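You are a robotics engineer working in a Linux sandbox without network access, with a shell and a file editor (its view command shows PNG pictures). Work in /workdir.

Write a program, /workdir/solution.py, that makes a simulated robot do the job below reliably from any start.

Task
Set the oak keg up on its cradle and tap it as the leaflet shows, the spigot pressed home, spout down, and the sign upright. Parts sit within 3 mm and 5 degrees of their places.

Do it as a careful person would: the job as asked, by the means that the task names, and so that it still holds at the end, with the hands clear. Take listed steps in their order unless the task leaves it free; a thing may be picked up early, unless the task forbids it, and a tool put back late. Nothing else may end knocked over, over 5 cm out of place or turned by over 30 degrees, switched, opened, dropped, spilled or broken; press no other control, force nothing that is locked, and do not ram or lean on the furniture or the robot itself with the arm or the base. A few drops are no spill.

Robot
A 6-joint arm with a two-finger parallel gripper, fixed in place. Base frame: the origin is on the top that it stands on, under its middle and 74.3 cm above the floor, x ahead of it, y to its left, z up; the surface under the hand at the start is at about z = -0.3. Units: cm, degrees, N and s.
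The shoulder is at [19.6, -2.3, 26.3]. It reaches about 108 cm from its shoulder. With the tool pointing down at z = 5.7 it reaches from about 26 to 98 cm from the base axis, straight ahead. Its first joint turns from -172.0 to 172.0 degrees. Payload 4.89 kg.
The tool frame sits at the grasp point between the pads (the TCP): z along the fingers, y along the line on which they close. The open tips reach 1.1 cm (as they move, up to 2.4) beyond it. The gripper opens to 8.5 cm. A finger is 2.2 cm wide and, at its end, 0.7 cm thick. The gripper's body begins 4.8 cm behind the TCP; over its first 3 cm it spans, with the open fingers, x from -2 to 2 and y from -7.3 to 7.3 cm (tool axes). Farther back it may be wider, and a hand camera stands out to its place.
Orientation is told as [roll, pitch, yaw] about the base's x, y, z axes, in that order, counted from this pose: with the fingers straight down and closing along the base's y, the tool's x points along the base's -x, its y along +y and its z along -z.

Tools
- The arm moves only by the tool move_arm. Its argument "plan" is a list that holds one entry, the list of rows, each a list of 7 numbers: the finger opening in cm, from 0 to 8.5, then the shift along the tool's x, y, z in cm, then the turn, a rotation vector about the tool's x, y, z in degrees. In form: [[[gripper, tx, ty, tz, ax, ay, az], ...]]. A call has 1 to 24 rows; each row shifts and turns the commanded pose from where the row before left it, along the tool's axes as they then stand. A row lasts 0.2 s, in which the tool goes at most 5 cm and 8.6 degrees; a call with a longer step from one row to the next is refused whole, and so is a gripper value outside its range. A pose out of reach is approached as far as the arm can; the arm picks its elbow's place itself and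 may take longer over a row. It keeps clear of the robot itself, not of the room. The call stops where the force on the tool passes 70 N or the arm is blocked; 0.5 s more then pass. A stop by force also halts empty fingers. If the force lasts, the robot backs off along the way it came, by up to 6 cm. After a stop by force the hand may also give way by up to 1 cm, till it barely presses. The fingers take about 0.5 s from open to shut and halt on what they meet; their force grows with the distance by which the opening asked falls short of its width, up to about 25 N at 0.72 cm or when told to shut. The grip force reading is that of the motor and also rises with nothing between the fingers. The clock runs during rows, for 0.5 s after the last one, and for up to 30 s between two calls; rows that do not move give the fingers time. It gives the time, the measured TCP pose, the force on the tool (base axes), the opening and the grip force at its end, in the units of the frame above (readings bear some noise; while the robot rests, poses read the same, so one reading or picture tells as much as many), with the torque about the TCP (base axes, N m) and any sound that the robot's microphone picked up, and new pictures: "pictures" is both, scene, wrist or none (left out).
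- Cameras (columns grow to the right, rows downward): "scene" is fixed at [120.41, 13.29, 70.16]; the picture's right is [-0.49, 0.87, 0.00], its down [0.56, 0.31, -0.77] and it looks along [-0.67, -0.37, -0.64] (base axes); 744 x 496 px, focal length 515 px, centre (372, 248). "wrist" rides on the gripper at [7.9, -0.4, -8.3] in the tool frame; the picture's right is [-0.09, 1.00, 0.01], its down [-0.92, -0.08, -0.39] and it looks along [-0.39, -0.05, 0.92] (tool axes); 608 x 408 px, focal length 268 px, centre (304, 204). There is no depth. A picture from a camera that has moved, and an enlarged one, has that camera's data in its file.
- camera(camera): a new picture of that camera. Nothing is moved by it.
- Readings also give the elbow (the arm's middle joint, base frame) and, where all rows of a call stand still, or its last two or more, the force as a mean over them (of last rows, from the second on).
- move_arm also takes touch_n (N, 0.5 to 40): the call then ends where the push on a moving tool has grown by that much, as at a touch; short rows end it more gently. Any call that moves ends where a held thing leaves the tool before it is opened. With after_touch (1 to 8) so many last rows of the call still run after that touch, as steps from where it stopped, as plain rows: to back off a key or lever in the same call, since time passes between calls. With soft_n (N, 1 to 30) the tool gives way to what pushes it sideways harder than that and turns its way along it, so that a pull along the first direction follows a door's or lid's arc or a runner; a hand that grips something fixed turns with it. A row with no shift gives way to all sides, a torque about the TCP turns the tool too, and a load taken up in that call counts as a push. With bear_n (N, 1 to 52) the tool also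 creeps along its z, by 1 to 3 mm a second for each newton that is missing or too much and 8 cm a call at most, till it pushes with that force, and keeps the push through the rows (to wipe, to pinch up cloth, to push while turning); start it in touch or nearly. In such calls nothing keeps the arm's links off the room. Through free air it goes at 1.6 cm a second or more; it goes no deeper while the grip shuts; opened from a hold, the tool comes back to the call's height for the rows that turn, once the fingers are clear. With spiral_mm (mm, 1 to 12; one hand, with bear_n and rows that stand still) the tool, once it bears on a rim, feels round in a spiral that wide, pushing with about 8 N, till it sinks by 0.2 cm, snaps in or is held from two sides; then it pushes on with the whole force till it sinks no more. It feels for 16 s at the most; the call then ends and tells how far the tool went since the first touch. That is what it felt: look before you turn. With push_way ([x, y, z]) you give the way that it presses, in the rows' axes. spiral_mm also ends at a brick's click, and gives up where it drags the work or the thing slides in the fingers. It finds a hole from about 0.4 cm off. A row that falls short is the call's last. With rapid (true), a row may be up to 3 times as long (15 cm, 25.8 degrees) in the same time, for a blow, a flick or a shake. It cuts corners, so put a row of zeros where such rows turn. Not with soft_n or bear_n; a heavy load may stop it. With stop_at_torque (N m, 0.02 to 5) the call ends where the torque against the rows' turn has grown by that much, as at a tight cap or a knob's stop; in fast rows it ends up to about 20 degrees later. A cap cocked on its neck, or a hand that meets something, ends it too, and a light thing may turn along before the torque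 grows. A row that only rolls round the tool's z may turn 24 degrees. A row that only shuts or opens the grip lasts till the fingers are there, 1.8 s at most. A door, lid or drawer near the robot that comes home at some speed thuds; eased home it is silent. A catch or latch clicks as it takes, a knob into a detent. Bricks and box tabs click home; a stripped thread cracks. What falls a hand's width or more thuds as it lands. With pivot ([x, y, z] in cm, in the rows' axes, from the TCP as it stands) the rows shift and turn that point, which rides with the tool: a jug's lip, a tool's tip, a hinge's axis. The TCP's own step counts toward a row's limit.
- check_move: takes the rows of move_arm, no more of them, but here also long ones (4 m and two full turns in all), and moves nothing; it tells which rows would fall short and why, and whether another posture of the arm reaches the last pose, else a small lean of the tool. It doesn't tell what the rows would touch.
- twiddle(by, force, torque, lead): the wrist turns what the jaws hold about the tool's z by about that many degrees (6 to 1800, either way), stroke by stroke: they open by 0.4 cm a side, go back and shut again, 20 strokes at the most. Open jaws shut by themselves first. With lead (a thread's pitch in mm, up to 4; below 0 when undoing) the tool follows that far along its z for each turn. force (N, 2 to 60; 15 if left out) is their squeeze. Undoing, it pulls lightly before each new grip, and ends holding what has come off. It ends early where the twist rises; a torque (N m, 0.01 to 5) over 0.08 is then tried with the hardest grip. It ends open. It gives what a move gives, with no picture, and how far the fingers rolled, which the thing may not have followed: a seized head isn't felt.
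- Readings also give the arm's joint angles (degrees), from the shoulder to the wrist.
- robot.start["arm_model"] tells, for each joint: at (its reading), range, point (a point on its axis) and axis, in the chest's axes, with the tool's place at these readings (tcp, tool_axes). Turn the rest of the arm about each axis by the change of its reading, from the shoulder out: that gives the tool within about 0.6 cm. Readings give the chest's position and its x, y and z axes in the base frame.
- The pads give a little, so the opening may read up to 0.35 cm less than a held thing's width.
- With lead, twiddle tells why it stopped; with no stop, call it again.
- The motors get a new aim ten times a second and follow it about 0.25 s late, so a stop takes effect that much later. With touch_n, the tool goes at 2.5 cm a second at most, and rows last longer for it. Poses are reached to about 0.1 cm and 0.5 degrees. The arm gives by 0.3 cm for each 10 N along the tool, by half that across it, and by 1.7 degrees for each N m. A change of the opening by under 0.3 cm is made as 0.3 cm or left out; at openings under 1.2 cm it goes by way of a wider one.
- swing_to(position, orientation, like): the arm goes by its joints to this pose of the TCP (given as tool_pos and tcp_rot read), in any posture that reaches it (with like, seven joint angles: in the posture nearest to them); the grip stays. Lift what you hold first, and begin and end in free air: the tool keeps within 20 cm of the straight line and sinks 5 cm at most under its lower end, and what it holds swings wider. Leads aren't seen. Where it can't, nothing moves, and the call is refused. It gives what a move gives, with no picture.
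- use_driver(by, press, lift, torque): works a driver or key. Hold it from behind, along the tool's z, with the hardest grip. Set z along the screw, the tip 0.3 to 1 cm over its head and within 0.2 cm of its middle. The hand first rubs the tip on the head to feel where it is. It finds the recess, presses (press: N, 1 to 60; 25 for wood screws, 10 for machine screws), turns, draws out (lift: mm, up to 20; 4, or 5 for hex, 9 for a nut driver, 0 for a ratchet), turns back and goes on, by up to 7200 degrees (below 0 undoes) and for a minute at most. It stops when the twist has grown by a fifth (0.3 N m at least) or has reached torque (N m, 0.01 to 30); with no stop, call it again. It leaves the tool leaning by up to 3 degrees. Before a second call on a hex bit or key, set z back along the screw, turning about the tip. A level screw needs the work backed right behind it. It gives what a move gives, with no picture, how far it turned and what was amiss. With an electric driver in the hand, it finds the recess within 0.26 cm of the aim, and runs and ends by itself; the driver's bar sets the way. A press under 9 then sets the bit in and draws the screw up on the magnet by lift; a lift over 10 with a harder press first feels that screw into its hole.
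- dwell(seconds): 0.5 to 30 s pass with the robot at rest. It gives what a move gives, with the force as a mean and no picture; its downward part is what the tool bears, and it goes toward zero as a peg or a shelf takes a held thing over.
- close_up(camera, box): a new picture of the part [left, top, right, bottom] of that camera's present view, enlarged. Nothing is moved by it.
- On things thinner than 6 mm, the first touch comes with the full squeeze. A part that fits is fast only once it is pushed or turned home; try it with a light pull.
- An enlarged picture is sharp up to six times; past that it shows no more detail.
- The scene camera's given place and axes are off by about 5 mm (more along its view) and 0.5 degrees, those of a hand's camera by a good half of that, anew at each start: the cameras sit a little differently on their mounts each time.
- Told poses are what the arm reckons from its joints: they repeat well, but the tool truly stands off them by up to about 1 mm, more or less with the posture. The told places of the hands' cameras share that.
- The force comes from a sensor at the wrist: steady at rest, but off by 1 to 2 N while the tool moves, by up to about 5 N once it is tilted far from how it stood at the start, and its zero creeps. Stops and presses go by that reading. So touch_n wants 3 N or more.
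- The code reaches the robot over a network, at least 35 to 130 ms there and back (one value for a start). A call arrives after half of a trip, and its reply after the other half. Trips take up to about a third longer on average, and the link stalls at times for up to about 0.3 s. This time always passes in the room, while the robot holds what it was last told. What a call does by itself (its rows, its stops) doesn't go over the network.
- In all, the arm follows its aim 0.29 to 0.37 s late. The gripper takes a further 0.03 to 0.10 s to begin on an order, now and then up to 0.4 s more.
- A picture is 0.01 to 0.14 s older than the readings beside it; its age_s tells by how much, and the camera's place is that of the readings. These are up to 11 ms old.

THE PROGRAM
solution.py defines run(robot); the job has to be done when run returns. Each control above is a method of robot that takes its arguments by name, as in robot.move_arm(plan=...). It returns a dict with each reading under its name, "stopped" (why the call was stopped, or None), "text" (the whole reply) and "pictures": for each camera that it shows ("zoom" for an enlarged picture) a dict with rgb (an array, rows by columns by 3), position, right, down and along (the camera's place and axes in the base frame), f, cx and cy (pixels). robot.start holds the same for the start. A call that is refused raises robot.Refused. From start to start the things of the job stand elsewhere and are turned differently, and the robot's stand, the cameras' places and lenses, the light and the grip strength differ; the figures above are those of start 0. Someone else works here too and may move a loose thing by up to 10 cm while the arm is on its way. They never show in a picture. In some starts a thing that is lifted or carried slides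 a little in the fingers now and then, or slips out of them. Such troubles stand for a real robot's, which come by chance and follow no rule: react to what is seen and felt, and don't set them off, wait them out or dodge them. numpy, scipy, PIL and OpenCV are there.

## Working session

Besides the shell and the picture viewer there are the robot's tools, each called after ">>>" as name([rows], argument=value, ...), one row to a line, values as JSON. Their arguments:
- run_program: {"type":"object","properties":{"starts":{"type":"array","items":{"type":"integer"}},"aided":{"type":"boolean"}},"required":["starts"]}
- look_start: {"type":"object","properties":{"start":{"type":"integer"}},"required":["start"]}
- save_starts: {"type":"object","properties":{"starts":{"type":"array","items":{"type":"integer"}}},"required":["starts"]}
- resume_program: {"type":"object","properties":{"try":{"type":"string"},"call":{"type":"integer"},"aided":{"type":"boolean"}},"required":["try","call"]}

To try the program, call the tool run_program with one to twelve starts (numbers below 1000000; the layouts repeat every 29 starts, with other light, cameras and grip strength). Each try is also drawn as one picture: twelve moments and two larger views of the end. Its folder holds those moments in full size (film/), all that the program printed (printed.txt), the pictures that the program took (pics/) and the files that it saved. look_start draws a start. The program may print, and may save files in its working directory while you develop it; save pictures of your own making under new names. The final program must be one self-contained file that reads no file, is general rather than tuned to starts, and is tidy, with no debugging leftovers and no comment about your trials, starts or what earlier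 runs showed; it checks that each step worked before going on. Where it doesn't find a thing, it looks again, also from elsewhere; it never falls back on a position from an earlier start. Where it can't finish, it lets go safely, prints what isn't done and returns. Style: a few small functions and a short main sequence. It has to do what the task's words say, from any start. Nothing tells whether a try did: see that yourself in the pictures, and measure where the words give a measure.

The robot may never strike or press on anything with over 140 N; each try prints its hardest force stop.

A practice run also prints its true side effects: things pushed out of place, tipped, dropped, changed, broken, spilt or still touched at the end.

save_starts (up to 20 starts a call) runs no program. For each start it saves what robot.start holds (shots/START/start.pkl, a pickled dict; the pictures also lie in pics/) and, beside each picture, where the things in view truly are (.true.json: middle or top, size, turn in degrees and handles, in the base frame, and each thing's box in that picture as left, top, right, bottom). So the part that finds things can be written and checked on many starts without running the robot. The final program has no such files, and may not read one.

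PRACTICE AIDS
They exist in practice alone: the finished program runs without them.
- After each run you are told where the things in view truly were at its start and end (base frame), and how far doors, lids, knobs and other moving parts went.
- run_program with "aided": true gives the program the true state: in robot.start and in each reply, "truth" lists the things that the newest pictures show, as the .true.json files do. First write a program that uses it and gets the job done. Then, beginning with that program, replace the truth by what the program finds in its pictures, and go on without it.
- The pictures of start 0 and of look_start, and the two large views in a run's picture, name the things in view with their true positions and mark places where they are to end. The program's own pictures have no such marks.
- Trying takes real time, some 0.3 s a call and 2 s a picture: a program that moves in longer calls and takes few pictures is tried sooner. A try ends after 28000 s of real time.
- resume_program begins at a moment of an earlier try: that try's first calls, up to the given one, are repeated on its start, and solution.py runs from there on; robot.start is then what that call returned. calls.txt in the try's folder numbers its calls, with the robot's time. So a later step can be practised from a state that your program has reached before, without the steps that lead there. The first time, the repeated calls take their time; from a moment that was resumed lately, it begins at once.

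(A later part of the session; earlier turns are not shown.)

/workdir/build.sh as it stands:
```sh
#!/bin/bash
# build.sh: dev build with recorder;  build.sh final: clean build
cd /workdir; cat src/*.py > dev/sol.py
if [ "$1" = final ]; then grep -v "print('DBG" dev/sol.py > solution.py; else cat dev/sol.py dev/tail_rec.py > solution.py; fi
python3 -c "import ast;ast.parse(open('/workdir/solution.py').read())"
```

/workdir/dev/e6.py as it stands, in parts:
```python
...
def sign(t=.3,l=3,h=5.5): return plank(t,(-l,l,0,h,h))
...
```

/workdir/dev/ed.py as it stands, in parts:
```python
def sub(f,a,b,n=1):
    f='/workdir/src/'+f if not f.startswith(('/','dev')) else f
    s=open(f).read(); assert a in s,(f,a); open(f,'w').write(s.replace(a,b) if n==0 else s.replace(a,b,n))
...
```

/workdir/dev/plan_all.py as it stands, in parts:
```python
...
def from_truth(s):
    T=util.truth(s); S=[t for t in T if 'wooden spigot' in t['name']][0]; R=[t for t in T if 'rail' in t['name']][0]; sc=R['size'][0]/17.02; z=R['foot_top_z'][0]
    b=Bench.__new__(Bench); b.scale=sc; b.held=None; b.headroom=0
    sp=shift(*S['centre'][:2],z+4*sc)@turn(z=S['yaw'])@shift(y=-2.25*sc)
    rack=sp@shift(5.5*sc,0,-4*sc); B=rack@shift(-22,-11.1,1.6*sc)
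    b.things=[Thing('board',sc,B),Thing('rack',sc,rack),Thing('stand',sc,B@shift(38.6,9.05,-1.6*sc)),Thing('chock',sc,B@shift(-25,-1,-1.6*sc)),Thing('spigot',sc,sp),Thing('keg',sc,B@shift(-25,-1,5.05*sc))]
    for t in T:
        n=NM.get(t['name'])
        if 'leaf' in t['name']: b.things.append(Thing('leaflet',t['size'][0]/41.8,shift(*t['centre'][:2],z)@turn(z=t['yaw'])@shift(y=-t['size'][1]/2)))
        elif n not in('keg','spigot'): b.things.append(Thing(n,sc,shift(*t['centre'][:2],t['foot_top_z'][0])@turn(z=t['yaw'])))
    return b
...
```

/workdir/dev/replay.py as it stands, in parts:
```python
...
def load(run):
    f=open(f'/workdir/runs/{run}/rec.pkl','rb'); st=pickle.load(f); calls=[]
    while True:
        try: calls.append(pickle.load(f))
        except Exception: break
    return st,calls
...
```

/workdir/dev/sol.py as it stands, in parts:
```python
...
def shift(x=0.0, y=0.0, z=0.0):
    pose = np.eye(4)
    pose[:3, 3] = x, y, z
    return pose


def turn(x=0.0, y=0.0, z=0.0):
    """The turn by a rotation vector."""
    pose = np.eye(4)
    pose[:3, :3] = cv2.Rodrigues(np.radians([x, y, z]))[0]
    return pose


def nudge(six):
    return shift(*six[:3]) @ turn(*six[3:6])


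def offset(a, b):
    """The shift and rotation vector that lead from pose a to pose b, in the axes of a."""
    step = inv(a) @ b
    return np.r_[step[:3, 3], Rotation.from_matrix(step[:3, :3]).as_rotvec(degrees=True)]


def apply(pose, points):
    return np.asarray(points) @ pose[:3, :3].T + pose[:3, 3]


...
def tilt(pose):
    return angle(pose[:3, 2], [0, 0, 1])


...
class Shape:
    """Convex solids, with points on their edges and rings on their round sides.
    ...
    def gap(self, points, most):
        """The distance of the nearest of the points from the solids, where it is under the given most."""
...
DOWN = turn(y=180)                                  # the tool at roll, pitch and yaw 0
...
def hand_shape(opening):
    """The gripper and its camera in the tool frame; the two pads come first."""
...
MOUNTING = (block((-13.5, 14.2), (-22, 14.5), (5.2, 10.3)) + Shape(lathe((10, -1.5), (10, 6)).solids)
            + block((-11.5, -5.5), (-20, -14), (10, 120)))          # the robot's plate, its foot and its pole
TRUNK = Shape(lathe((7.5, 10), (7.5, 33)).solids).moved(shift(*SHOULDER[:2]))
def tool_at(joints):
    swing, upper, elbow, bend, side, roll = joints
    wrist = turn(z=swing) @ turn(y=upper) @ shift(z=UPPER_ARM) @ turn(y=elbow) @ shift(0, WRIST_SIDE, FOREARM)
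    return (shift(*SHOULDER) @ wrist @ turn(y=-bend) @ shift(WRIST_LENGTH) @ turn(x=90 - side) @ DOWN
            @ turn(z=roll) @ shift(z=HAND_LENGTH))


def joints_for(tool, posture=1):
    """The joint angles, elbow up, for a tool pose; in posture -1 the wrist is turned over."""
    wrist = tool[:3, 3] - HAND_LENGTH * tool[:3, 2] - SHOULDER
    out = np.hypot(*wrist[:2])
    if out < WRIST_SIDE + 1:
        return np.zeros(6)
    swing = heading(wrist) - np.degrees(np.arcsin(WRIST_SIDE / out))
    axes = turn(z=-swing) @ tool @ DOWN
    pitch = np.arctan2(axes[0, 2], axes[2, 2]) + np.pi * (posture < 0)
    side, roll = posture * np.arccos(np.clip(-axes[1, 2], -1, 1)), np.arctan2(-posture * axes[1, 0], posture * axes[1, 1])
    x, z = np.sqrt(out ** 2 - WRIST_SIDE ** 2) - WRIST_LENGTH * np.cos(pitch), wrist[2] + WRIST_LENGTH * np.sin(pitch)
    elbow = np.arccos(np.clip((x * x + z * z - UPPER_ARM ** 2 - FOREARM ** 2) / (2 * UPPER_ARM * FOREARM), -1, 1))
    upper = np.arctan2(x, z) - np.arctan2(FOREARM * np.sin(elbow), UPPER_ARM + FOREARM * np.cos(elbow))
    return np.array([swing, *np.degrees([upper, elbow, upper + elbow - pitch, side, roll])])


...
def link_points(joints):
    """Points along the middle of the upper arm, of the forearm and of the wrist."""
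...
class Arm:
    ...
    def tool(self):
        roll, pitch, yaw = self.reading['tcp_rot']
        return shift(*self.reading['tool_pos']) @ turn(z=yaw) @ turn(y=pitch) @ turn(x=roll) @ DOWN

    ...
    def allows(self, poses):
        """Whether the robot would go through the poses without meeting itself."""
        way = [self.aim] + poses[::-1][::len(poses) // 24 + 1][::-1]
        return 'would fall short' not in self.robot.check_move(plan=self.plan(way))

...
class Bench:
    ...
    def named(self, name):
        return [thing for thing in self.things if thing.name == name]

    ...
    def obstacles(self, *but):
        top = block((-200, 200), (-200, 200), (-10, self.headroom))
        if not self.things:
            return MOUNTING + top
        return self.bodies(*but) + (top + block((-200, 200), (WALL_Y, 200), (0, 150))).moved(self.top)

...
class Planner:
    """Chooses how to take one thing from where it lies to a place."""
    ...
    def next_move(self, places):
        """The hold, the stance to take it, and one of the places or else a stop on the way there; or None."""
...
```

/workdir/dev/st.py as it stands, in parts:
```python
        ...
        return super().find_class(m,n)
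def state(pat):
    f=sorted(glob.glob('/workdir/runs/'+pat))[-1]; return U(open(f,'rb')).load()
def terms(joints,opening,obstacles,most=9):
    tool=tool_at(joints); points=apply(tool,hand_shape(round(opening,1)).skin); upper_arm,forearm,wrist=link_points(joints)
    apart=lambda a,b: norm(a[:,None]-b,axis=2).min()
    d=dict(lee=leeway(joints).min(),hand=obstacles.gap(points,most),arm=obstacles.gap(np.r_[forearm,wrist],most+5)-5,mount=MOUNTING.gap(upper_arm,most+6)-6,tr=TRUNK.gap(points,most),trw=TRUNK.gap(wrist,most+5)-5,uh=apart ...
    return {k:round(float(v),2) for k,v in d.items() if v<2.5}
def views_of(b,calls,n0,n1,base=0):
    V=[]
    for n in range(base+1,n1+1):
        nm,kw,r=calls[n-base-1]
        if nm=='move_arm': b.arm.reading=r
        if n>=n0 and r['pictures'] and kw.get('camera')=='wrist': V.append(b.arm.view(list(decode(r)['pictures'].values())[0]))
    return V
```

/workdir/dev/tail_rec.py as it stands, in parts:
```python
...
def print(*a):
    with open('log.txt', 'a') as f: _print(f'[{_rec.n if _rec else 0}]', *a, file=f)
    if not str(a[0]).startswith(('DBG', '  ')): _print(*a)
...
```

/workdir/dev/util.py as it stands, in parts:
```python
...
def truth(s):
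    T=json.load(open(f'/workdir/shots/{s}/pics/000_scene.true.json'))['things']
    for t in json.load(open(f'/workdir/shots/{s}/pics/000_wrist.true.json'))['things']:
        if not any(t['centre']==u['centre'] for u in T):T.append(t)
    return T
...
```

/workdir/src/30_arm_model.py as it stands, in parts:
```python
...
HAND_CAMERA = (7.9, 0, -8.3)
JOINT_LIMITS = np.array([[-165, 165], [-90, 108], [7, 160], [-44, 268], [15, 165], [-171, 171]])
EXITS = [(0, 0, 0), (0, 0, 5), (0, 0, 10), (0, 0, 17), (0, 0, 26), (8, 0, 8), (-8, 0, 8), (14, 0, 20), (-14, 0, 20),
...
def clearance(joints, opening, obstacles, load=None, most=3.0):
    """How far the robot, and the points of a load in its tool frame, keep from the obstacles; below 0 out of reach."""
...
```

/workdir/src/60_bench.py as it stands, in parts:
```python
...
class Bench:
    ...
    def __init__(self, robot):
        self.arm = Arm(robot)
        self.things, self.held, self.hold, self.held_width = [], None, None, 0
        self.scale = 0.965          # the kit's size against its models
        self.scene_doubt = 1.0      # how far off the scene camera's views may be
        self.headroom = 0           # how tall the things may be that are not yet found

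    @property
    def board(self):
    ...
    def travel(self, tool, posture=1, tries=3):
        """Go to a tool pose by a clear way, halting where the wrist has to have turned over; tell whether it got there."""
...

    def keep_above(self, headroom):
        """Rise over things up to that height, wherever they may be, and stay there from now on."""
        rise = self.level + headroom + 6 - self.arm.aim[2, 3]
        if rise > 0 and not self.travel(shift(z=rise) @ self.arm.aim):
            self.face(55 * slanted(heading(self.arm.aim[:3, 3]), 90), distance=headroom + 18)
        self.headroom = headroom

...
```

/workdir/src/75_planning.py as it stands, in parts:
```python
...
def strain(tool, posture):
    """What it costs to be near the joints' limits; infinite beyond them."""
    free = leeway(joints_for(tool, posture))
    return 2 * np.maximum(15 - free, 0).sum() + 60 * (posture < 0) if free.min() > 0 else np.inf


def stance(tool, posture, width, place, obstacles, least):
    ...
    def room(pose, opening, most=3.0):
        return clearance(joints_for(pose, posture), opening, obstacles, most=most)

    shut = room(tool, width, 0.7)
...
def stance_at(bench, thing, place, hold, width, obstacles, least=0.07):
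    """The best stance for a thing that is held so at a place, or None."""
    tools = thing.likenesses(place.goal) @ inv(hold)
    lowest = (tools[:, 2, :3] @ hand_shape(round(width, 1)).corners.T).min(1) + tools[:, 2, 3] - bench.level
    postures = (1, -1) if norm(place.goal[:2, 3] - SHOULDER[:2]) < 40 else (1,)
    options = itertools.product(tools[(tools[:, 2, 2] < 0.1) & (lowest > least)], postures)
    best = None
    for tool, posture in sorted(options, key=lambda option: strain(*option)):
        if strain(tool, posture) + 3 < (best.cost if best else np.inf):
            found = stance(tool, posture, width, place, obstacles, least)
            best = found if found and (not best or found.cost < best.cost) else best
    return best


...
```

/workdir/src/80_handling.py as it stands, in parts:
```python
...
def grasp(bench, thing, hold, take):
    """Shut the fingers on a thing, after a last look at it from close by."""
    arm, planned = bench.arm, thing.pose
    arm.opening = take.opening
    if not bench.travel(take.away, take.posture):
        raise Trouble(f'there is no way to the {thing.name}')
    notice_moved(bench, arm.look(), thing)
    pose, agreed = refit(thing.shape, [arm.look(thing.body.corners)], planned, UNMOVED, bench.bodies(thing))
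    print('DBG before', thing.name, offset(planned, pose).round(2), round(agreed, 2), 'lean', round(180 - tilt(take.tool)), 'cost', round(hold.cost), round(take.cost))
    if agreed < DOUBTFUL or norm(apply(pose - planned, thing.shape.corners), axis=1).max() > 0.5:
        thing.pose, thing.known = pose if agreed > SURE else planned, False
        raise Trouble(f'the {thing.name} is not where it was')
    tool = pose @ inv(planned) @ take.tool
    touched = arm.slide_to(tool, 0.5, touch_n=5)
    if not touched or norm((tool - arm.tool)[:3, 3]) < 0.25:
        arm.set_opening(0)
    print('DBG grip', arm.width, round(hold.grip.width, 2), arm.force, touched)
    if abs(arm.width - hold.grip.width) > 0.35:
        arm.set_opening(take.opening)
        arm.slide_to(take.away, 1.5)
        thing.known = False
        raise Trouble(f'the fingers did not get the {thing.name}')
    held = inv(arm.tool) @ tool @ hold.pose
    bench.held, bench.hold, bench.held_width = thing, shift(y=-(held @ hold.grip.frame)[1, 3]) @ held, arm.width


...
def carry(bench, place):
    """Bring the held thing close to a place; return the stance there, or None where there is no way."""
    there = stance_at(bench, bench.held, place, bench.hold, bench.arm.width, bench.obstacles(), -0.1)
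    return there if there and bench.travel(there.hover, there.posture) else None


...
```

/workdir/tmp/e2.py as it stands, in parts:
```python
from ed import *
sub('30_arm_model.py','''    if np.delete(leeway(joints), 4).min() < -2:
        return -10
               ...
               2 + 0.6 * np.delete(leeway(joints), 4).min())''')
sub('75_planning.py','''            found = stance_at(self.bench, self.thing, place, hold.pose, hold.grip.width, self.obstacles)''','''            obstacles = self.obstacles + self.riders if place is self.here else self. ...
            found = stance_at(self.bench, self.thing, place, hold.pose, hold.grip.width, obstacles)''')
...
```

```bash
cd /workdir && ./build.sh && cat > tmp/r18.py <<'E'
from st import *
b=state('030_start18/state_468_handle.pkl')
h=b.named('handle')[0]
print(h.middle, b.arm.joints)
plan=Planner(b,h).next_move([h.place]); hold,take,place=plan
print(hold.cost,take.cost,take.posture,joints_for(take.away,take.posture),joints_for(take.tool,take.posture), 180-tilt(take.tool))
print(terms(joints_for(take.away,take.posture),take.opening,b.obstacles()))
start,calls=load('/workdir/runs/030_start18')
for n in range(469,480):
    nm,kw,r=calls[n-1]; print(n,nm,r['text'][:400])
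E
./P tmp/r18.py; cat dev/replay.py
```

```text
[ -2.41 -30.36   1.76] [-43.82   5.3  129.18 147.15 102.88  44.74]
33.0 58.439280942359105 1 [-105.18   36.28  161.51  223.22  122.07   48.07] [-105.18   54.25  158.7   238.38  122.07   48.07] 40.06446834191044
{'lee': -1.51, 'hand': 0.91, 'arm': 0.59, 'trw': 0.63, 'uw': 1.73}
import pickle, cv2, sys, numpy as np
sys.path.insert(0,'/workdir/dev')
def load(run):
    f=open(f'/workdir/runs/{run}/rec.pkl','rb'); st=pickle.load(f); calls=[]
    while True:
        try: calls.append(pickle.load(f))
        except Exception: break
    return st,calls
def decode(q):
    r=dict(q); r['pictures']={k:dict(p,rgb=cv2.imdecode(p['rgb'],1)) for k,p in q['pictures'].items()}; return r
class End(Exception): pass
class Fake:
    class Refused(Exception): pass
    def __init__(s,run): s.start,s.calls=load(run); s.n=0
    def __getattr__(s,name):
        def call(**kw):
            if s.n>=len(s.calls): raise End()
            nm,k,q=s.calls[s.n]; s.n+=1
            if nm!=name: raise End(f'call {s.n}: {name} instead of {nm}')
            return decode(q)
        return callTraceback (most recent call last):
  File "/workdir/tmp/r18.py", line 8, in <module>
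    start,calls=load('/workdir/runs/030_start18')
                ~~~~^^^^^^^^^^^^^^^^^^^^^^^^^^^^^
  File "/workdir/dev/replay.py", line 4, in load
    f=open(f'/workdir/runs/{run}/rec.pkl','rb'); st=pickle.load(f); calls=[]
FileNotFoundError: [Errno 2] No such file or directory: '/workdir/runs//workdir/runs/030_start18/rec.pkl'
```

```bash
cd /workdir && cat > tmp/r18.py <<'E'
from st import *
start,calls=load('030_start18')
for n in list(range(469,474))+[479,484,489,494,499,504,509,514,519,524]:
    nm,kw,r=calls[n-1]; print(n,nm,len(kw['plan'][0]),r['text'][:330])
for j in start['arm_model']['joints'] if 'joints' in start['arm_model'] else start['arm_model']: print(j)
E
./P tmp/r18.py
```

```text
469 check_move 13 would fall short: row 11, 12, 13 (row 11: the arm would meet the robot's body; short by 2.2 cm and 4.0 degrees; no clear posture reaches the last pose from here; it does with the tool turned by [11.0, 4.0, -10.0] degrees about the base axes)
470 check_move 13 would fall short: row 13 (row 13: the arm would meet the robot's body; short by 3.1 cm and 0.0 degrees; no clear posture reaches the last pose from here; it does with the tool turned by [11.0, 4.0, -10.0] degrees about the base axes)
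471 check_move 15 would fall short: row 15 (row 15: the arm would meet the robot's body; short by 3.1 cm and 0.0 degrees; no clear posture reaches the last pose from here; it does with the tool turned by [11.0, 4.0, -10.0] degrees about the base axes)
472 check_move 12 would fall short: row 12 (row 12: the arm would meet the robot's body; short by 3.1 cm and 0.0 degrees; no clear posture reaches the last pose from here; it does with the tool turned by [11.0, 4.0, -10.0] degrees about the base axes)
473 check_move 18 would fall short: row 18 (row 18: the arm would meet the robot's body; short by 3.0 cm and 0.0 degrees; no clear posture reaches the last pose from here; it does with the tool turned by [11.0, 4.0, -10.0] degrees about the base axes)
479 check_move 14 would fall short: row 12, 13, 14 (row 12: the arm would meet the robot's body; short by 1.8 cm and 3.0 degrees; no clear posture reaches the last pose from here; it does with the tool turned by [11.0, 4.0, -10.0] degrees about the base axes)
484 check_move 13 would fall short: row 11, 12, 13 (row 11: the arm would meet the robot's body; short by 2.2 cm and 4.0 degrees; no clear posture reaches the last pose from here; it does with the tool turned by [11.0, 4.0, -10.0] degrees about the base axes)
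489 check_move 14 would fall short: row 12, 13, 14 (row 12: the arm would meet the robot's body; short by 1.8 cm and 3.0 degrees; no clear posture reaches the last pose from here; it does with the tool turned by [11.0, 4.0, -10.0] degrees about the base axes)
494 check_move 14 would fall short: row 12, 13, 14 (row 12: the arm would meet the robot's body; short by 1.8 cm and 3.0 degrees; no clear posture reaches the last pose from here; it does with the tool turned by [11.0, 4.0, -10.0] degrees about the base axes)
499 check_move 13 would fall short: row 11, 12, 13 (row 11: the arm would meet the robot's body; short by 2.2 cm and 4.0 degrees; no clear posture reaches the last pose from here; it does with the tool turned by [11.0, 4.0, -10.0] degrees about the base axes)
504 check_move 14 would fall short: row 12, 13, 14 (row 12: the arm would meet the robot's body; short by 1.8 cm and 3.0 degrees; no clear posture reaches the last pose from here; it does with the tool turned by [11.0, 4.0, -10.0] degrees about the base axes)
509 check_move 14 would fall short: row 12, 13, 14 (row 12: the arm would meet the robot's body; short by 2.0 cm and 3.0 degrees; no clear posture reaches the last pose from here; it does with the tool turned by [11.0, 4.0, -10.0] degrees about the base axes)
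514 check_move 14 would fall short: row 12, 13, 14 (row 12: the arm would meet the robot's body; short by 1.3 cm and 3.0 degrees; no clear posture reaches the last pose from here; it does with the tool turned by [4.0, 13.0, -7.0] degrees about the base axes)
519 check_move 14 would fall short: row 12, 13, 14 (row 12: the arm would meet the robot's body; short by 1.8 cm and 3.0 degrees; no clear posture reaches the last pose from here; it does with the tool turned by [11.0, 4.0, -10.0] degrees about the base axes)
524 check_move 13 would fall short: row 11, 12, 13 (row 11: the arm would meet the robot's body; short by 2.2 cm and 4.0 degrees; no clear posture reaches the last pose from here; it does with the tool turned by [11.0, 4.0, -10.0] degrees about the base axes)
at
range
point
axis
slides
tcp
tool_axes
```

```bash
cd /workdir && cat > tmp/near.py <<'E'
import util, numpy as np
for s in range(20):
    T=util.truth(s)
    print(s,[(t['name'][-6:],np.round(t['centre'][:2]).astype(int).tolist()) for t in T if np.hypot(t['centre'][0]-6,t['centre'][1])<42])
E
./P tmp/near.py; ./P dev/plan_all.py $(seq 0 19); cat dev/xp_head.py | head -30
```

```text
0 [('saddle', [19, -19]), ('e rail', [34, -26]), ('saddle', [7, -24]), ('k sign', [16, -39])]
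1 [('ak keg', [34, -18]), ('p dish', [40, -6])]
2 [('ak keg', [41, 3]), ('n bung', [42, -12]), ('p dish', [37, 21])]
3 [('saddle', [13, 20]), ('saddle', [24, -3]), ('handle', [26, 12]), ('k sign', [39, 10])]
4 [('e rail', [40, 3]), ('saddle', [27, -29]), ('saddle', [32, -14]), ('nt peg', [40, -22]), ('k sign', [16, -34])]
5 [('saddle', [30, -27])]
6 [('e rail', [29, -30]), ('ak keg', [33, 10]), ('p dish', [25, 29]), ('k sign', [38, -21])]
7 [('e rail', [29, -33]), ('e rail', [32, -14]), ('nt peg', [6, -36]), ('k sign', [10, -40])]
8 [('e rail', [20, -32]), ('ak keg', [31, 17]), ('p dish', [45, 7])]
9 [('ak keg', [39, 8]), ('n bung', [29, 24]), ('p dish', [41, -6])]
10 [('ak keg', [40, 8]), ('n bung', [30, 18]), ('p dish', [38, -13])]
11 [('ak keg', [30, -25]), ('n bung', [44, -15])]
12 [('e rail', [32, -11]), ('saddle', [6, -32]), ('handle', [23, -22]), ('nt peg', [21, -34]), ('k sign', [10, -41])]
13 [('saddle', [24, -22]), ('saddle', [32, -8]), ('handle', [21, -3]), ('nt peg', [13, -24]), ('k sign', [25, -30])]
14 [('e rail', [39, -14]), ('saddle', [31, -7]), ('saddle', [15, -26]), ('handle', [36, -27]), ('k sign', [14, -31])]
15 [('saddle', [16, -36]), ('e rail', [28, -20]), ('saddle', [1, -31])]
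16 [('e rail', [36, 12]), ('saddle', [46, 0]), ('e rail', [24, -23]), ('k sign', [38, -20])]
17 [('ak keg', [30, -26]), ('p dish', [42, -18])]
18 [('saddle', [37, -18]), ('e rail', [24, -36]), ('saddle', [12, -31]), ('handle', [-2, -30]), ('nt peg', [17, -20])]
19 [('e rail', [29, -33]), ('e rail', [25, -27]), ('handle', [10, -33]), ('nt peg', [34, -18]), ('k sign', [9, -41])]
0 rail:0/0/0 rail:0/0/0 saddle:18/27/4 saddle:50/24/12L30 dish:0/0/9 keg:0/0/0 spigot:0/3/6 handle:9/0/7 bung:4/9/12 peg:0/0/8 sign:0/0/9
1 rail:0/0/0 rail:0/0/0 saddle:0/0/0 saddle:10/3/2 dish:4/0/12 keg:0/2/0 spigot:0/2/6 handle:9/0/6 bung:0/0/8 peg:0/0/8 sign:0/0/7
2 rail:0/0/0 rail:0/0/0 saddle:0/0/0 saddle:4/4/0 dish:0/0/9 keg:0/0/0 spigot:0/2/6 handle:5/0/10 bung:0/0/8 peg:0/8/8 sign:4/16/4
3 rail:0/3/0 rail:0/0/0 saddle:10/24/2 saddle:4/61/0F dish:0/0/9 keg:0/0/0 spigot:0/3/6 handle:28/24/5 bung:53/0/8L30 peg:0/0/8 sign:0/8/8
4 rail:0/9/0 rail:0/0/0 saddle:0/4/0 saddle:4/15/0 dish:0/0/9 keg:0/0/0 spigot:0/3/6 handle:NONE bung:30/3/11 peg:0/1/8 sign:0/3/8
5 rail:0/0/0 rail:0/0/0 saddle:0/0/0 saddle:0/4/0 dish:38/6/8L30 keg:18/7/0 spigot:0/2/6 handle:5/32/10 bung:0/0/8 peg:0/0/8 sign:0/0/7
6 rail:4/2/7 rail:12/0/25 saddle:0/0/3 saddle:4/0/17 dish:4/0/44 keg:0/13/0 spigot:0/3/67F handle:9/0/43 bung:0/0/8 peg:0/0/8 sign:114/17/72FL10
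7 rail:0/0/0 rail:4/13/0 saddle:0/0/0 saddle:0/0/0 dish:0/0/9 keg:0/0/0 spigot:0/3/6 handle:5/0/11 bung:0/0/8 peg:4/13/12 sign:4/0/5
8 rail:4/0/11 rail:4/4/3 saddle:0/0/9 saddle:4/0/27 dish:30/1/36 keg:0/8/1 spigot:0/2/66F handle:5/9/83F peg:0/2/8 sign:4/0/34
9 rail:0/0/0 rail:0/0/0 saddle:0/0/0 saddle:10/4/1 dish:0/6/9 keg:0/1/0 spigot:0/3/6 handle:5/0/11 bung:4/0/12 peg:0/0/8 sign:0/0/9
10 rail:4/0/0 rail:0/0/0 saddle:0/0/0 saddle:55/97/12TL20 dish:4/0/12 keg:0/0/0 spigot:0/3/6 handle:5/18/10 bung:4/8/12 peg:4/2/12 sign:4/14/5
11 rail:0/0/0 rail:0/0/0 saddle:0/0/0 saddle:12/19/1 dish:0/0/9 keg:0/0/0 spigot:0/2/6 handle:5/0/9 bung:0/0/8 peg:30/2/10 sign:4/19/4
12 rail:10/13/0 rail:0/5/0 saddle:4/25/0 saddle:0/0/0 dish:0/3/9 keg:0/0/0 spigot:0/2/6 handle:15/4/4 bung:0/0/8 peg:0/1/8 sign:4/0/4
13 rail:0/0/0 rail:0/3/0 saddle:4/26/0 saddle:10/7/2 dish:0/0/9 keg:0/0/0 spigot:0/3/6 handle:15/61/8F bung:0/0/8 peg:4/28/12 sign:0/5/25
14 rail:0/5/0 rail:0/0/0 saddle:10/15/2 saddle:22/26/9 dish:30/15/5 keg:0/0/0 spigot:0/2/6 handle:5/0/9 bung:0/0/8 peg:0/1/8 sign:4/12/4
15 rail:0/2/0 rail:4/14/0 saddle:0/1/0 saddle:133/5/17L60 dish:30/0/4 keg:0/0/0 spigot:0/2/7 handle:5/19/9 bung:0/0/8 peg:30/10/10 sign:4/0/4
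16 rail:4/5/0 rail:4/20/0 saddle:0/0/0 saddle:0/0/0 dish:0/0/9 keg:0/0/0 spigot:0/3/6 handle:9/6/7 bung:63/11/8L40 peg:0/10/8 sign:0/0/7
17 rail:0/0/0 rail:4/4/0 saddle:0/0/0 saddle:23/62/2T dish:0/0/9 keg:0/0/0 spigot:0/3/6 handle:23/50/26T bung:0/3/8 peg:0/0/8 sign:4/18/5
18 rail:0/0/0 rail:0/1/0 saddle:0/5/0 saddle:4/11/0 dish:0/0/9 keg:0/0/0 spigot:0/2/6 handle:33/59/4L40 bung:0/0/8 peg:30/26/11 sign:4/8/4
19 rail:0/0/0 rail:0/13/0 saddle:0/9/0 saddle:0/0/0 dish:0/0/9 keg:0/0/0 spigot:0/3/6 handle:9/6/7 bung:0/0/8 peg:4/0/12 sign:4/0/5

def xp(robot, word='handle'):
    np.set_printoptions(precision=2, suppress=True)
    arm = Arm.__new__(Arm); arm.robot, arm.reading = robot, robot.start; arm.aim, arm.opening, arm.heard = arm.tool, 0, ''
    t0 = arm.tool
    def show(tag):
        T = arm.reading.get('truth') or []
        T = T if isinstance(T, list) else sum([v['things'] if isinstance(v, dict) else v for v in T.values()], [])
        print(tag, offset(t0, arm.tool).round(1), 'F', (arm.force @ t0[:3, :3]).round(), 'T', np.array(arm.reading['torque']) @ t0[:3, :3], arm.width, round(arm.reading['finger_force']), (arm.reading['stopped'] or '')[18:40], *[(t['centre'], t['yaw'], t['tilt']) for t in T if word in t['name']][:1])
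    return arm, show
```

View /workdir/runs/030_start18/film.png

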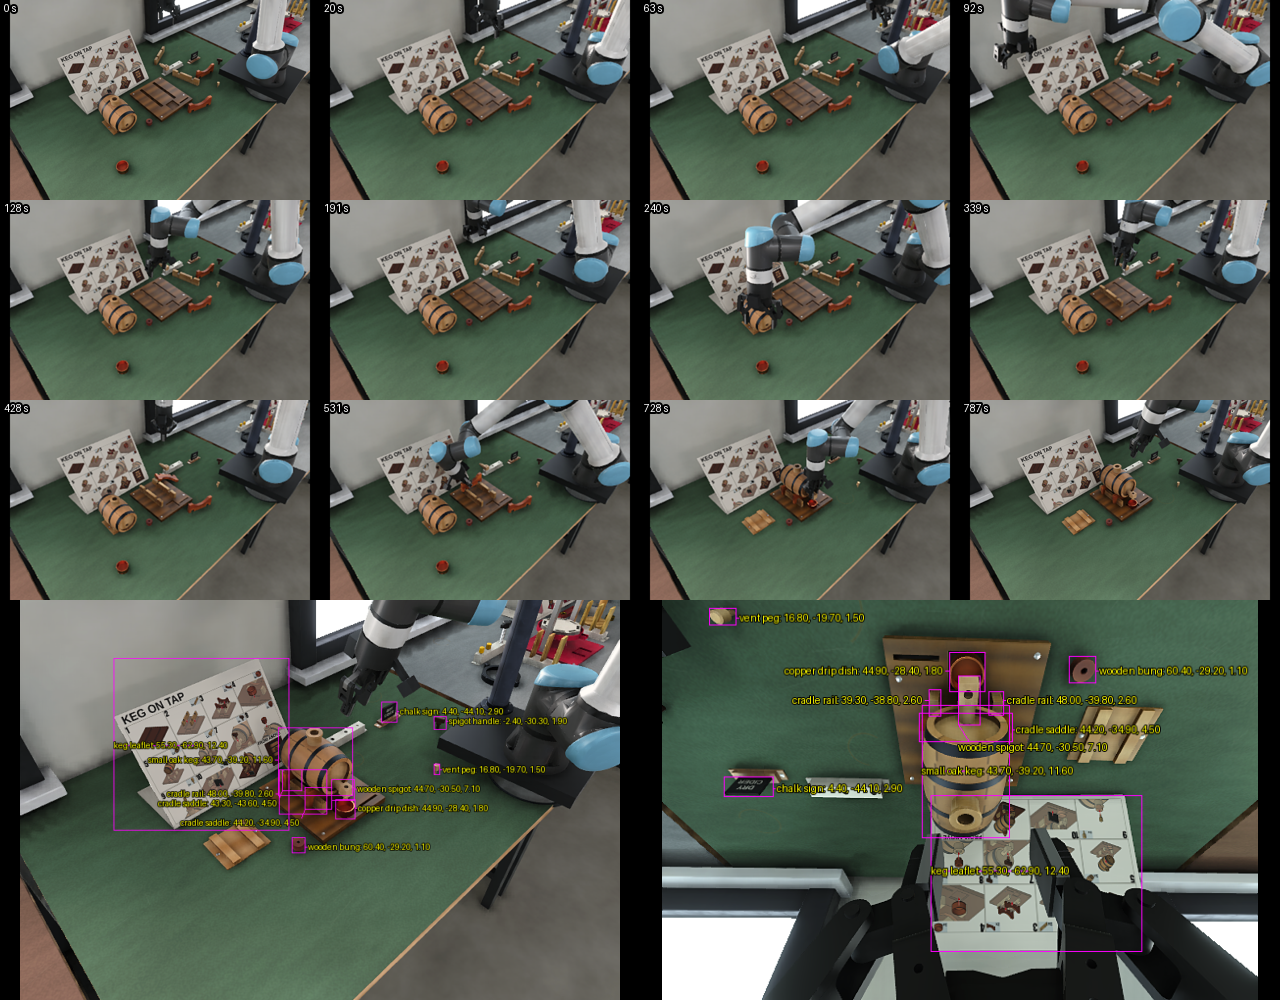

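```bash
cd /workdir && du -sh runs; df -h /workdir | tail -1; cat > dev/chk.py <<'E'
# gather check_move answers: first failing row and my model's terms
from st import *
import re,os
out=[]
def toolof(r):
    roll,pitch,yaw=r['tcp_rot']; return shift(*r['tool_pos'])@turn(z=yaw)@turn(y=pitch)@turn(x=roll)@DOWN
for d in sorted(glob.glob('/workdir/runs/0[23]*')):
    if not os.path.exists(d+'/rec.pkl'): continue
    try: start,calls=load(os.path.basename(d))
    except Exception: continue
    rd=start
    for n,(nm,kw,r) in enumerate(calls,1):
        if nm=='move_arm': rd=r
        if nm=='check_move' and rd is not start:
            p=toolof(rd); P=[p]
            for row in kw['plan'][0]: P.append(P[-1]@nudge(np.array(row[1:])))
            out.append((os.path.basename(d),n,np.array(P),np.sign(rd['joint angles'][5]),r['text']))
pickle.dump(out,open('/workdir/tmp/chk.pkl','wb')); print(len(out))
print(Counter(re.sub(r'[\d., \[\]-]+',' ',o[4])[:70] for o in out))
E
./P dev/chk.py
```

```text
6.5G	runs
/dev/vda        252G  8.4G   73G  11% /
3263
Counter({'every row is in reach': 3184, "would fall short: row (row : the arm would meet the robot's body; shor": 79})
```

```bash
cd /workdir && cat > dev/chk2.py <<'E'
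from st import *
import re
out=pickle.load(open('/workdir/tmp/chk.pkl','rb'))
PL=Shape(MOUNTING.solids[:2]); PO=Shape(MOUNTING.solids[2:])
def T(j,op=4):
    tool=tool_at(j); points=apply(tool,hand_shape(op).skin); u,f,w=link_points(j); m=12
    apart=lambda a,b: norm(a[:,None]-b,axis=2).min()
    return dict(hpl=PL.gap(points,m),hpo=PO.gap(points,m),fpo=PO.gap(f,m)-5,wpo=PO.gap(w,m)-5,wpl=PL.gap(np.r_[w,f],m)-5,upo=PO.gap(u,m+5)-6,htr=TRUNK.gap(points,m),wtr=TRUNK.gap(w,m)-5,uh=apart(u,points[::20])-8,uw=apart(u,w)-10,fh=apart(f,points[::20])-4.5)
if __name__=='__main__':
  last=None
  for run,n,P,post,text in out:
    if 'short' in text:
        k=int(re.search(r'row (\d+):',text)[1]); sh=re.search(r'short by (\S+) cm and (\S+)',text)
        j=joints_for(P[k],post); key=(run,tuple(j.round(-1)))
        if key!=last: print(run[:3]+run[9:],n,f'{k}/{len(P)-1}',sh[1],sh[2],j.round().astype(int),{a:round(float(v),1) for a,v in T(j).items() if v<4})
        last=key
E
./P dev/chk2.py | tr -d "'" | sed 's/  */ /g'
```

```text
0208 405 12/15 1.0 3.0 [ -90 -17 166 173 72 -114] {wtr: -4.7, uw: -2.0}
0208 584 12/15 1.2 3.0 [ -91 -7 166 189 69 -118] {wtr: -3.6, uw: -1.9}
0208 647 12/15 0.4 1.0 [ -89 -20 165 170 73 -113] {wtr: -4.0, uw: -1.4}
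0208 720 20/21 5.0 0.0 [-72 19 123 180 101 -94] {}
0208 757 12/15 0.4 1.0 [ -90 -19 166 171 73 -114] {wtr: -4.2, uw: -1.7}
0208 796 12/15 1.4 4.0 [ -91 -20 166 171 73 -116] {wtr: -4.3, uw: -2.1}
0226 420 18/22 1.9 7.0 [-94 -8 70 21 -4 -2] {}
0226 421 16/19 0.9 5.0 [-94 -8 71 21 -5 -86] {}
0226 422 16/18 3.1 16.0 [-94 -8 67 9 -3 -97] {}
03014 850 12/16 1.1 2.0 [ 1 4 127 123 158 -81] {fh: 2.8}
03014 851 17/18 1.0 0.0 [ 3 31 140 158 159 -76] {fh: 2.3}
03014 852 14/18 3.6 4.0 [ 2 4 126 123 159 -81] {fh: 2.8}
03014 853 19/20 0.9 0.0 [ 3 31 140 158 159 -76] {fh: 2.3}
03014 854 13/17 2.1 4.0 [ 2 3 127 123 159 -81] {fh: 2.8}
03018 469 11/13 2.2 4.0 [-104 35 161 221 122 48] {hpl: 1.2, fpo: 1.3, wpo: 3.2, wtr: 1.1, uw: 2.1}
03018 470 13/13 3.1 0.0 [-105 36 161 223 122 48] {hpl: 0.9, hpo: 4.0, fpo: 0.6, wpo: 3.1, wtr: 0.6, uw: 1.8}
03018 474 11/13 2.2 4.0 [-104 35 161 221 122 48] {hpl: 1.2, fpo: 1.3, wpo: 3.2, wtr: 1.1, uw: 2.1}
03018 475 13/13 3.1 0.0 [-105 36 161 223 122 48] {hpl: 0.9, hpo: 4.0, fpo: 0.6, wpo: 3.1, wtr: 0.6, uw: 1.8}
03018 479 12/14 1.8 3.0 [-103 33 161 219 122 49] {hpl: 1.2, fpo: 1.9, wpo: 3.4, wtr: 1.2, uw: 2.0}
03018 481 22/23 0.9 0.0 [-98 31 160 212 125 56] {hpl: 1.4, wtr: 2.0, uw: 2.5}
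03018 482 11/13 2.8 5.0 [-103 33 161 219 122 49] {hpl: 1.2, fpo: 2.0, wpo: 3.4, wtr: 1.1, uw: 1.9}
03018 484 11/13 2.2 4.0 [-104 35 161 221 122 48] {hpl: 1.2, fpo: 1.3, wpo: 3.2, wtr: 1.1, uw: 2.1}
03018 485 13/13 3.1 0.0 [-105 36 161 223 122 48] {hpl: 0.9, hpo: 4.0, fpo: 0.6, wpo: 3.1, wtr: 0.6, uw: 1.8}
03018 489 12/14 1.8 3.0 [-104 32 161 218 122 48] {hpl: 1.5, fpo: 1.6, wpo: 3.1, wtr: 1.2, uw: 2.0}
03018 491 22/23 0.9 0.0 [-99 29 160 211 124 55] {hpl: 1.6, fpo: 3.9, wtr: 2.1, uw: 2.5}
03018 492 11/13 2.8 5.0 [-104 32 161 218 122 48] {hpl: 1.4, fpo: 1.7, wpo: 3.2, wtr: 1.1, uw: 1.9}
03018 493 13/13 3.4 0.0 [-105 33 162 220 122 48] {hpl: 1.1, hpo: 3.9, fpo: 1.0, wpo: 3.0, wtr: 0.7, uw: 1.5}
03018 494 12/14 1.8 3.0 [-103 33 161 219 122 49] {hpl: 1.2, fpo: 1.9, wpo: 3.4, wtr: 1.2, uw: 2.0}
03018 496 22/23 0.9 0.0 [-98 31 160 212 125 56] {hpl: 1.4, wtr: 2.0, uw: 2.5}
03018 497 11/13 2.8 5.0 [-103 33 161 219 122 49] {hpl: 1.2, fpo: 2.0, wpo: 3.4, wtr: 1.1, uw: 1.9}
03018 499 11/13 2.2 4.0 [-104 35 161 221 122 48] {hpl: 1.2, fpo: 1.3, wpo: 3.2, wtr: 1.1, uw: 2.1}
03018 500 13/13 3.1 0.0 [-105 36 161 223 122 48] {hpl: 0.9, hpo: 4.0, fpo: 0.6, wpo: 3.1, wtr: 0.6, uw: 1.8}
03018 504 12/14 1.8 3.0 [-104 32 161 218 122 48] {hpl: 1.5, fpo: 1.6, wpo: 3.1, wtr: 1.2, uw: 2.0}
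03018 506 22/23 0.9 0.0 [-99 29 160 211 124 55] {hpl: 1.6, fpo: 3.9, wtr: 2.1, uw: 2.5}
03018 507 11/13 2.8 5.0 [-104 32 161 218 122 48] {hpl: 1.4, fpo: 1.7, wpo: 3.2, wtr: 1.1, uw: 1.9}
03018 508 13/13 3.4 0.0 [-105 33 162 220 122 48] {hpl: 1.1, hpo: 3.9, fpo: 1.0, wpo: 3.0, wtr: 0.7, uw: 1.5}
03018 509 12/14 2.0 3.0 [-103 33 161 218 122 49] {hpl: 1.3, fpo: 2.1, wpo: 3.5, wtr: 1.2, uw: 2.0}
03018 511 22/23 1.0 0.0 [-98 30 160 211 125 56] {hpl: 1.3, wtr: 2.0, uw: 2.5}
03018 512 11/13 2.9 5.0 [-103 32 161 218 122 49] {hpl: 1.1, fpo: 2.2, wpo: 3.5, wtr: 1.1, uw: 1.8}
03018 514 12/14 1.3 3.0 [-104 36 161 222 122 -129] {hpl: 1.9, fpo: 1.2, wpo: 3.2, wtr: 1.2, uw: 2.2}
03018 517 16/16 3.1 0.0 [-105 36 161 223 122 -132] {hpl: 1.5, fpo: 0.6, wpo: 3.1, wtr: 0.6, uw: 1.8}
03018 518 17/19 0.8 2.0 [-104 36 161 222 122 -129] {hpl: 1.9, fpo: 1.1, wpo: 3.1, wtr: 1.3, uw: 2.3}
03018 519 12/14 1.8 3.0 [-103 33 161 219 122 49] {hpl: 1.2, fpo: 1.9, wpo: 3.4, wtr: 1.2, uw: 2.0}
03018 521 22/23 0.9 0.0 [-98 31 160 212 125 56] {hpl: 1.4, wtr: 2.0, uw: 2.5}
03018 522 11/13 2.8 5.0 [-103 33 161 219 122 49] {hpl: 1.2, fpo: 2.0, wpo: 3.4, wtr: 1.1, uw: 1.9}
03018 524 11/13 2.2 4.0 [-104 35 161 221 122 48] {hpl: 1.2, fpo: 1.3, wpo: 3.2, wtr: 1.1, uw: 2.1}
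03018 525 13/13 3.1 0.0 [-105 36 161 223 122 48] {hpl: 0.9, hpo: 4.0, fpo: 0.6, wpo: 3.1, wtr: 0.6, uw: 1.8}
```

```bash
cd /workdir && cat > dev/chk3.py <<'E'
from chk2 import *
J=[];TT=[]
for run,n,P,post,text in out:
    k=int(re.search(r'row (\d+):',text)[1]) if 'short' in text else len(P)
    for p in P[1:k]:
        j=joints_for(p,post)
        if j[2]>135 or abs(j[4])>140 or j[0]<-95: J.append(j); TT.append(T(j))
J=np.array(J); print(len(J)); print('elbow',np.sort(J[:,2])[-12:]); 
for i in np.argsort(-abs(J[:,4]))[:12]: print(J[i].round(), round(TT[i]['fh'],1))
for a in TT[0]: print(a,np.sort([t[a] for t in TT])[:10].round(1))
E
./P dev/chk3.py
```

```text
12082
elbow [165.24 165.34 165.39 165.6  165.62 165.69 165.79 165.81 165.88 166.05 166.14 166.17]
[  4.  63.  76. 123. 159. -73.] 2.0
[  4.  63.  76. 123. 159. -73.] 2.0
[  5.  12. 145. 139. 159. -71.] 1.7
[  5.  12. 145. 139. 159. -71.] 1.7
[  4.  61.  77. 123. 158. -74.] 2.1
[  8.  64.  71. 111. 158. -64.] 0.8
[  8.  -8. 146. 114. 158. -64.] 0.9
[  8.  -8. 146. 114. 158. -64.] 0.9
[  8.  -7. 144. 114. 157. -65.] 0.9
[  8.  -7. 144. 114. 157. -65.] 1.0
[ -4.  49.  97.  74. 155. -94.] 3.2
[ -4.  40.  97.  65. 155. -94.] 3.2
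hpl [1.3 1.3 1.3 1.3 1.6 1.6 1.6 1.7 1.7 1.7]
hpo [2.7 2.7 2.7 2.7 3.5 3.5 3.6 4.1 4.3 4.3]
fpo [1.  1.2 1.2 1.4 1.5 1.5 1.5 1.8 1.9 1.9]
wpo [1.3 1.3 1.7 2.  2.  2.  2.  2.  2.  2. ]
wpl [2.5 2.9 3.8 4.9 5.3 5.3 6.1 6.4 6.6 6.6]
upo [3.8 3.8 3.8 3.8 4.  4.  4.  4.  4.4 4.5]
htr [0.8 0.8 0.8 0.8 0.8 0.8 1.2 1.9 2.5 2.5]
wtr [-4.5 -4.2 -4.1 -4.1 -4.1 -3.9 -3.9 -3.9 -3.5 -2.9]
uh [1.4 1.4 1.5 1.5 1.5 1.5 1.5 1.5 1.5 1.5]
uw [-2.1 -2.  -2.  -1.9 -1.8 -1.8 -1.8 -1.5 -1.5 -1.5]
fh [0.8 0.9 0.9 0.9 0.9 1.  1.4 1.5 1.7 1.7]
```

```bash
cd /workdir && sed -i 's/^    for p in P\[1:k\]:/    if min(abs(joints_for(p,post)[4]) for p in P)<30: continue\n    for p in P[1:k]:/' dev/chk3.py && sed -i '/argsort/d' dev/chk3.py && echo "for i in np.argsort([t['uw'] for t in TT])[:200:12]: print(J[i].round(), round(TT[i]['uw'],1))" >> dev/chk3.py && ./P dev/chk3.py
```

```text
11887
elbow [158.23 158.23 158.23 158.24 158.24 158.3  158.45 158.47 158.49 158.57 158.59 158.8 ]
hpl [1.3 1.3 1.3 1.3 1.6 1.6 1.6 1.7 1.7 1.7]
hpo [2.7 2.7 2.7 2.7 3.5 3.5 3.6 4.1 4.3 4.3]
fpo [1.  1.2 1.2 1.4 1.5 1.9 1.9 2.  2.  2. ]
wpo [2. 2. 2. 2. 2. 2. 2. 2. 2. 2.]
wpl [5.3 6.4 6.6 6.6 6.9 7.  7.  7.  7.  7. ]
upo [3.8 3.8 3.8 3.8 4.  4.  4.  4.  4.4 4.5]
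htr [0.8 0.8 0.8 0.8 0.8 0.8 1.2 1.9 2.5 2.5]
wtr [1.9 1.9 1.9 1.9 2.  2.  2.  2.  2.  2. ]
uh [1.4 1.4 1.5 1.5 1.5 1.5 1.5 1.5 1.5 1.5]
uw [2.8 2.9 3.1 3.2 3.3 3.3 3.3 3.4 3.4 3.4]
fh [0.8 0.9 0.9 0.9 0.9 1.  1.4 1.5 1.7 1.7]
[  5.   6. 159. 161. 126. -24.] 2.8
[  4.  16. 158. 179.  36. 127.] 3.5
[  5.  16. 158. 179.  37. 125.] 3.6
[ 27.  -3. 157. 164. 105.  25.] 3.6
[-92.  27. 158. 202. 127.  63.] 3.7
[-93.  26. 158. 202. 126.  61.] 3.7
[-93.  29. 158. 205. 127.  62.] 3.9
[-93.  29. 158. 205. 127.  62.] 3.9
[-36.  -0. 157. 173.  97.  -7.] 3.9
[-55.  -4. 157. 144.  85.  29.] 4.0
[-12. -32. 157. 137. 103.  46.] 4.1
[  7.  -6. 157. 166. 101.  35.] 4.1
[-111.  -42.  157.  118.   73. -108.] 4.2
[-103.   -6.  156.  163.  103.  -75.] 4.4
[-55.  -4. 156. 143.  86.  29.] 4.4
[-55.  -3. 156. 144.  86.  29.] 4.4
[-112.  -36.  156.  137.   83.  -81.] 4.5
```

```bash
cd /workdir && cat dev/ed.py && cat > tmp/e.py <<'E'
from ed import *
sub('30_arm_model.py',"[7, 160], [-44, 268], [15, 165]","[7, 158.5], [-44, 268], [15, 155]")
sub('75_planning.py',"        return clearance(joints_for(pose, posture), opening, obstacles, most=most)\n","        return clearance(joints_for(pose, posture), opening, obstacles, most=most) if strain(pose, posture) < np.inf else -1\n")
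sub('75_planning.py',"""    options = itertools.product(tools[(tools[:, 2, 2] < 0.1) & (lowest > least)], postures)
    best = None
    for tool, posture in sorted(options, key=lambda option: strain(*option)):
        if strain(tool, posture) + 3 < (best.cost if best else np.inf):
""","""    options = itertools.product(tools[(tools[:, 2, 2] < 0.1) & (lowest > least)], postures)
    best = None
    for tool, posture in sorted(options, key=lambda option: strain(*option)):
        if strain(tool, posture) + 3 < (best.cost if best else np.inf) and not bench.bars(tool):
""")
sub('60_bench.py',"""        self.headroom = 0           # how tall the things may be that are not yet found
""","""        self.headroom = 0           # how tall the things may be that are not yet found
        self.barred = []            # tool poses that the arm has failed to get to
""")
sub('60_bench.py',"""    def keep_above(self""","""    def approach(self, posture, before, tool, after):
        \"\"\"Travel to the pose before a tool pose; that is barred unless the arm can go on through it.\"\"\"
        if self.travel(before, posture) and self.arm.allows([tool, after]):
            return True
        self.barred.append(tool)
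        return False

    def bars(self, tool):
        return any(norm(offset(barred, tool) / [3, 3, 3, 15, 15, 15]) < 1 for barred in self.barred[-8:])

    def keep_above(self""")
sub('80_handling.py',"    if not bench.travel(take.away, take.posture):\n","    if not bench.approach(take.posture, take.away, take.tool, take.hover):\n")
sub('80_handling.py',"    return there if there and bench.travel(there.hover, there.posture) else None\n","    return there if there and bench.approach(there.posture, there.hover, there.tool, there.away) else None\n")
E
./P tmp/e.py && ./build.sh && sed -i "s/^def state(pat):/def state(pat):\n    b=state0(pat); b.__dict__.setdefault('barred',[]); return b\ndef state0(pat):/" dev/st.py && sed -i 's/b.headroom=0$/b.headroom=0; b.barred=[]/' dev/plan_all.py && ./P dev/plan_all.py 3 6 8 10 13 17 18 && cat > tmp/r18.py <<'E'
from st import *
b=state('030_start18/state_468_handle.pkl')
h=b.named('handle')[0]
plan=Planner(b,h).next_move([h.place]); hold,take,place=plan
print(hold.cost,take.cost,take.posture,joints_for(take.away,take.posture),joints_for(take.tool,take.posture), 180-tilt(take.tool), place is h.place)
print(terms(joints_for(take.away,take.posture),take.opening,b.obstacles()))
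E
./P tmp/r18.py
```

```text
def sub(f,a,b,n=1):
    f='/workdir/src/'+f if not f.startswith(('/','dev')) else f
    s=open(f).read(); assert a in s,(f,a); open(f,'w').write(s.replace(a,b) if n==0 else s.replace(a,b,n))
def between(f,a,b,new):
    f='/workdir/src/'+f; s=open(f).read(); i=s.index(a); j=s.index(b,i+1) if b else len(s); open(f,'w').write(s[:i]+new+s[j:])
3 rail:0/3/0 rail:0/0/0 saddle:10/27/2 saddle:4/61/0F dish:0/0/9 keg:0/0/0 spigot:0/3/6 handle:28/27/5 bung:53/0/8L30 peg:0/0/8 sign:0/11/8
6 rail:4/2/10 rail:12/0/28 saddle:0/0/6 saddle:4/0/20 dish:38/0/20L30 keg:0/16/0 spigot:0/3/67F handle:9/0/46 bung:0/0/8 peg:0/0/8 sign:114/17/72FL10
8 rail:4/0/14 rail:4/7/6 saddle:0/0/12 saddle:4/0/30 dish:0/0/71F keg:0/11/4 spigot:0/2/66F handle:63/0/44L20 peg:0/2/8 sign:23/0/21
10 rail:4/0/0 rail:0/0/0 saddle:0/0/0 saddle:55/97/12TL20 dish:4/0/12 keg:0/0/0 spigot:0/3/6 handle:5/18/10 bung:4/11/12 peg:4/2/12 sign:4/14/5
13 rail:0/0/0 rail:0/3/0 saddle:4/29/0 saddle:10/10/2 dish:0/0/9 keg:0/0/0 spigot:0/3/6 handle:15/61/11F bung:0/0/8 peg:4/31/12 sign:0/8/28
17 rail:0/0/0 rail:4/4/0 saddle:0/0/0 saddle:23/62/2T dish:0/0/9 keg:0/0/0 spigot:0/3/6 handle:23/50/26T bung:0/3/8 peg:0/0/8 sign:4/18/5
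18 rail:0/0/0 rail:0/1/0 saddle:0/8/0 saddle:4/14/0 dish:0/0/9 keg:0/0/0 spigot:0/2/6 handle:33/92/4FL40 bung:0/0/8 peg:30/29/11 sign:4/8/4
33.0 90.98858823010629 -1 [-105.18   18.21  134.54   -1.83 -122.07 -131.93] [-105.18   27.01  135.27    7.71 -122.07 -131.93] 40.06446834191044 True
{'hand': 0.91, 'arm': 0.6}
```

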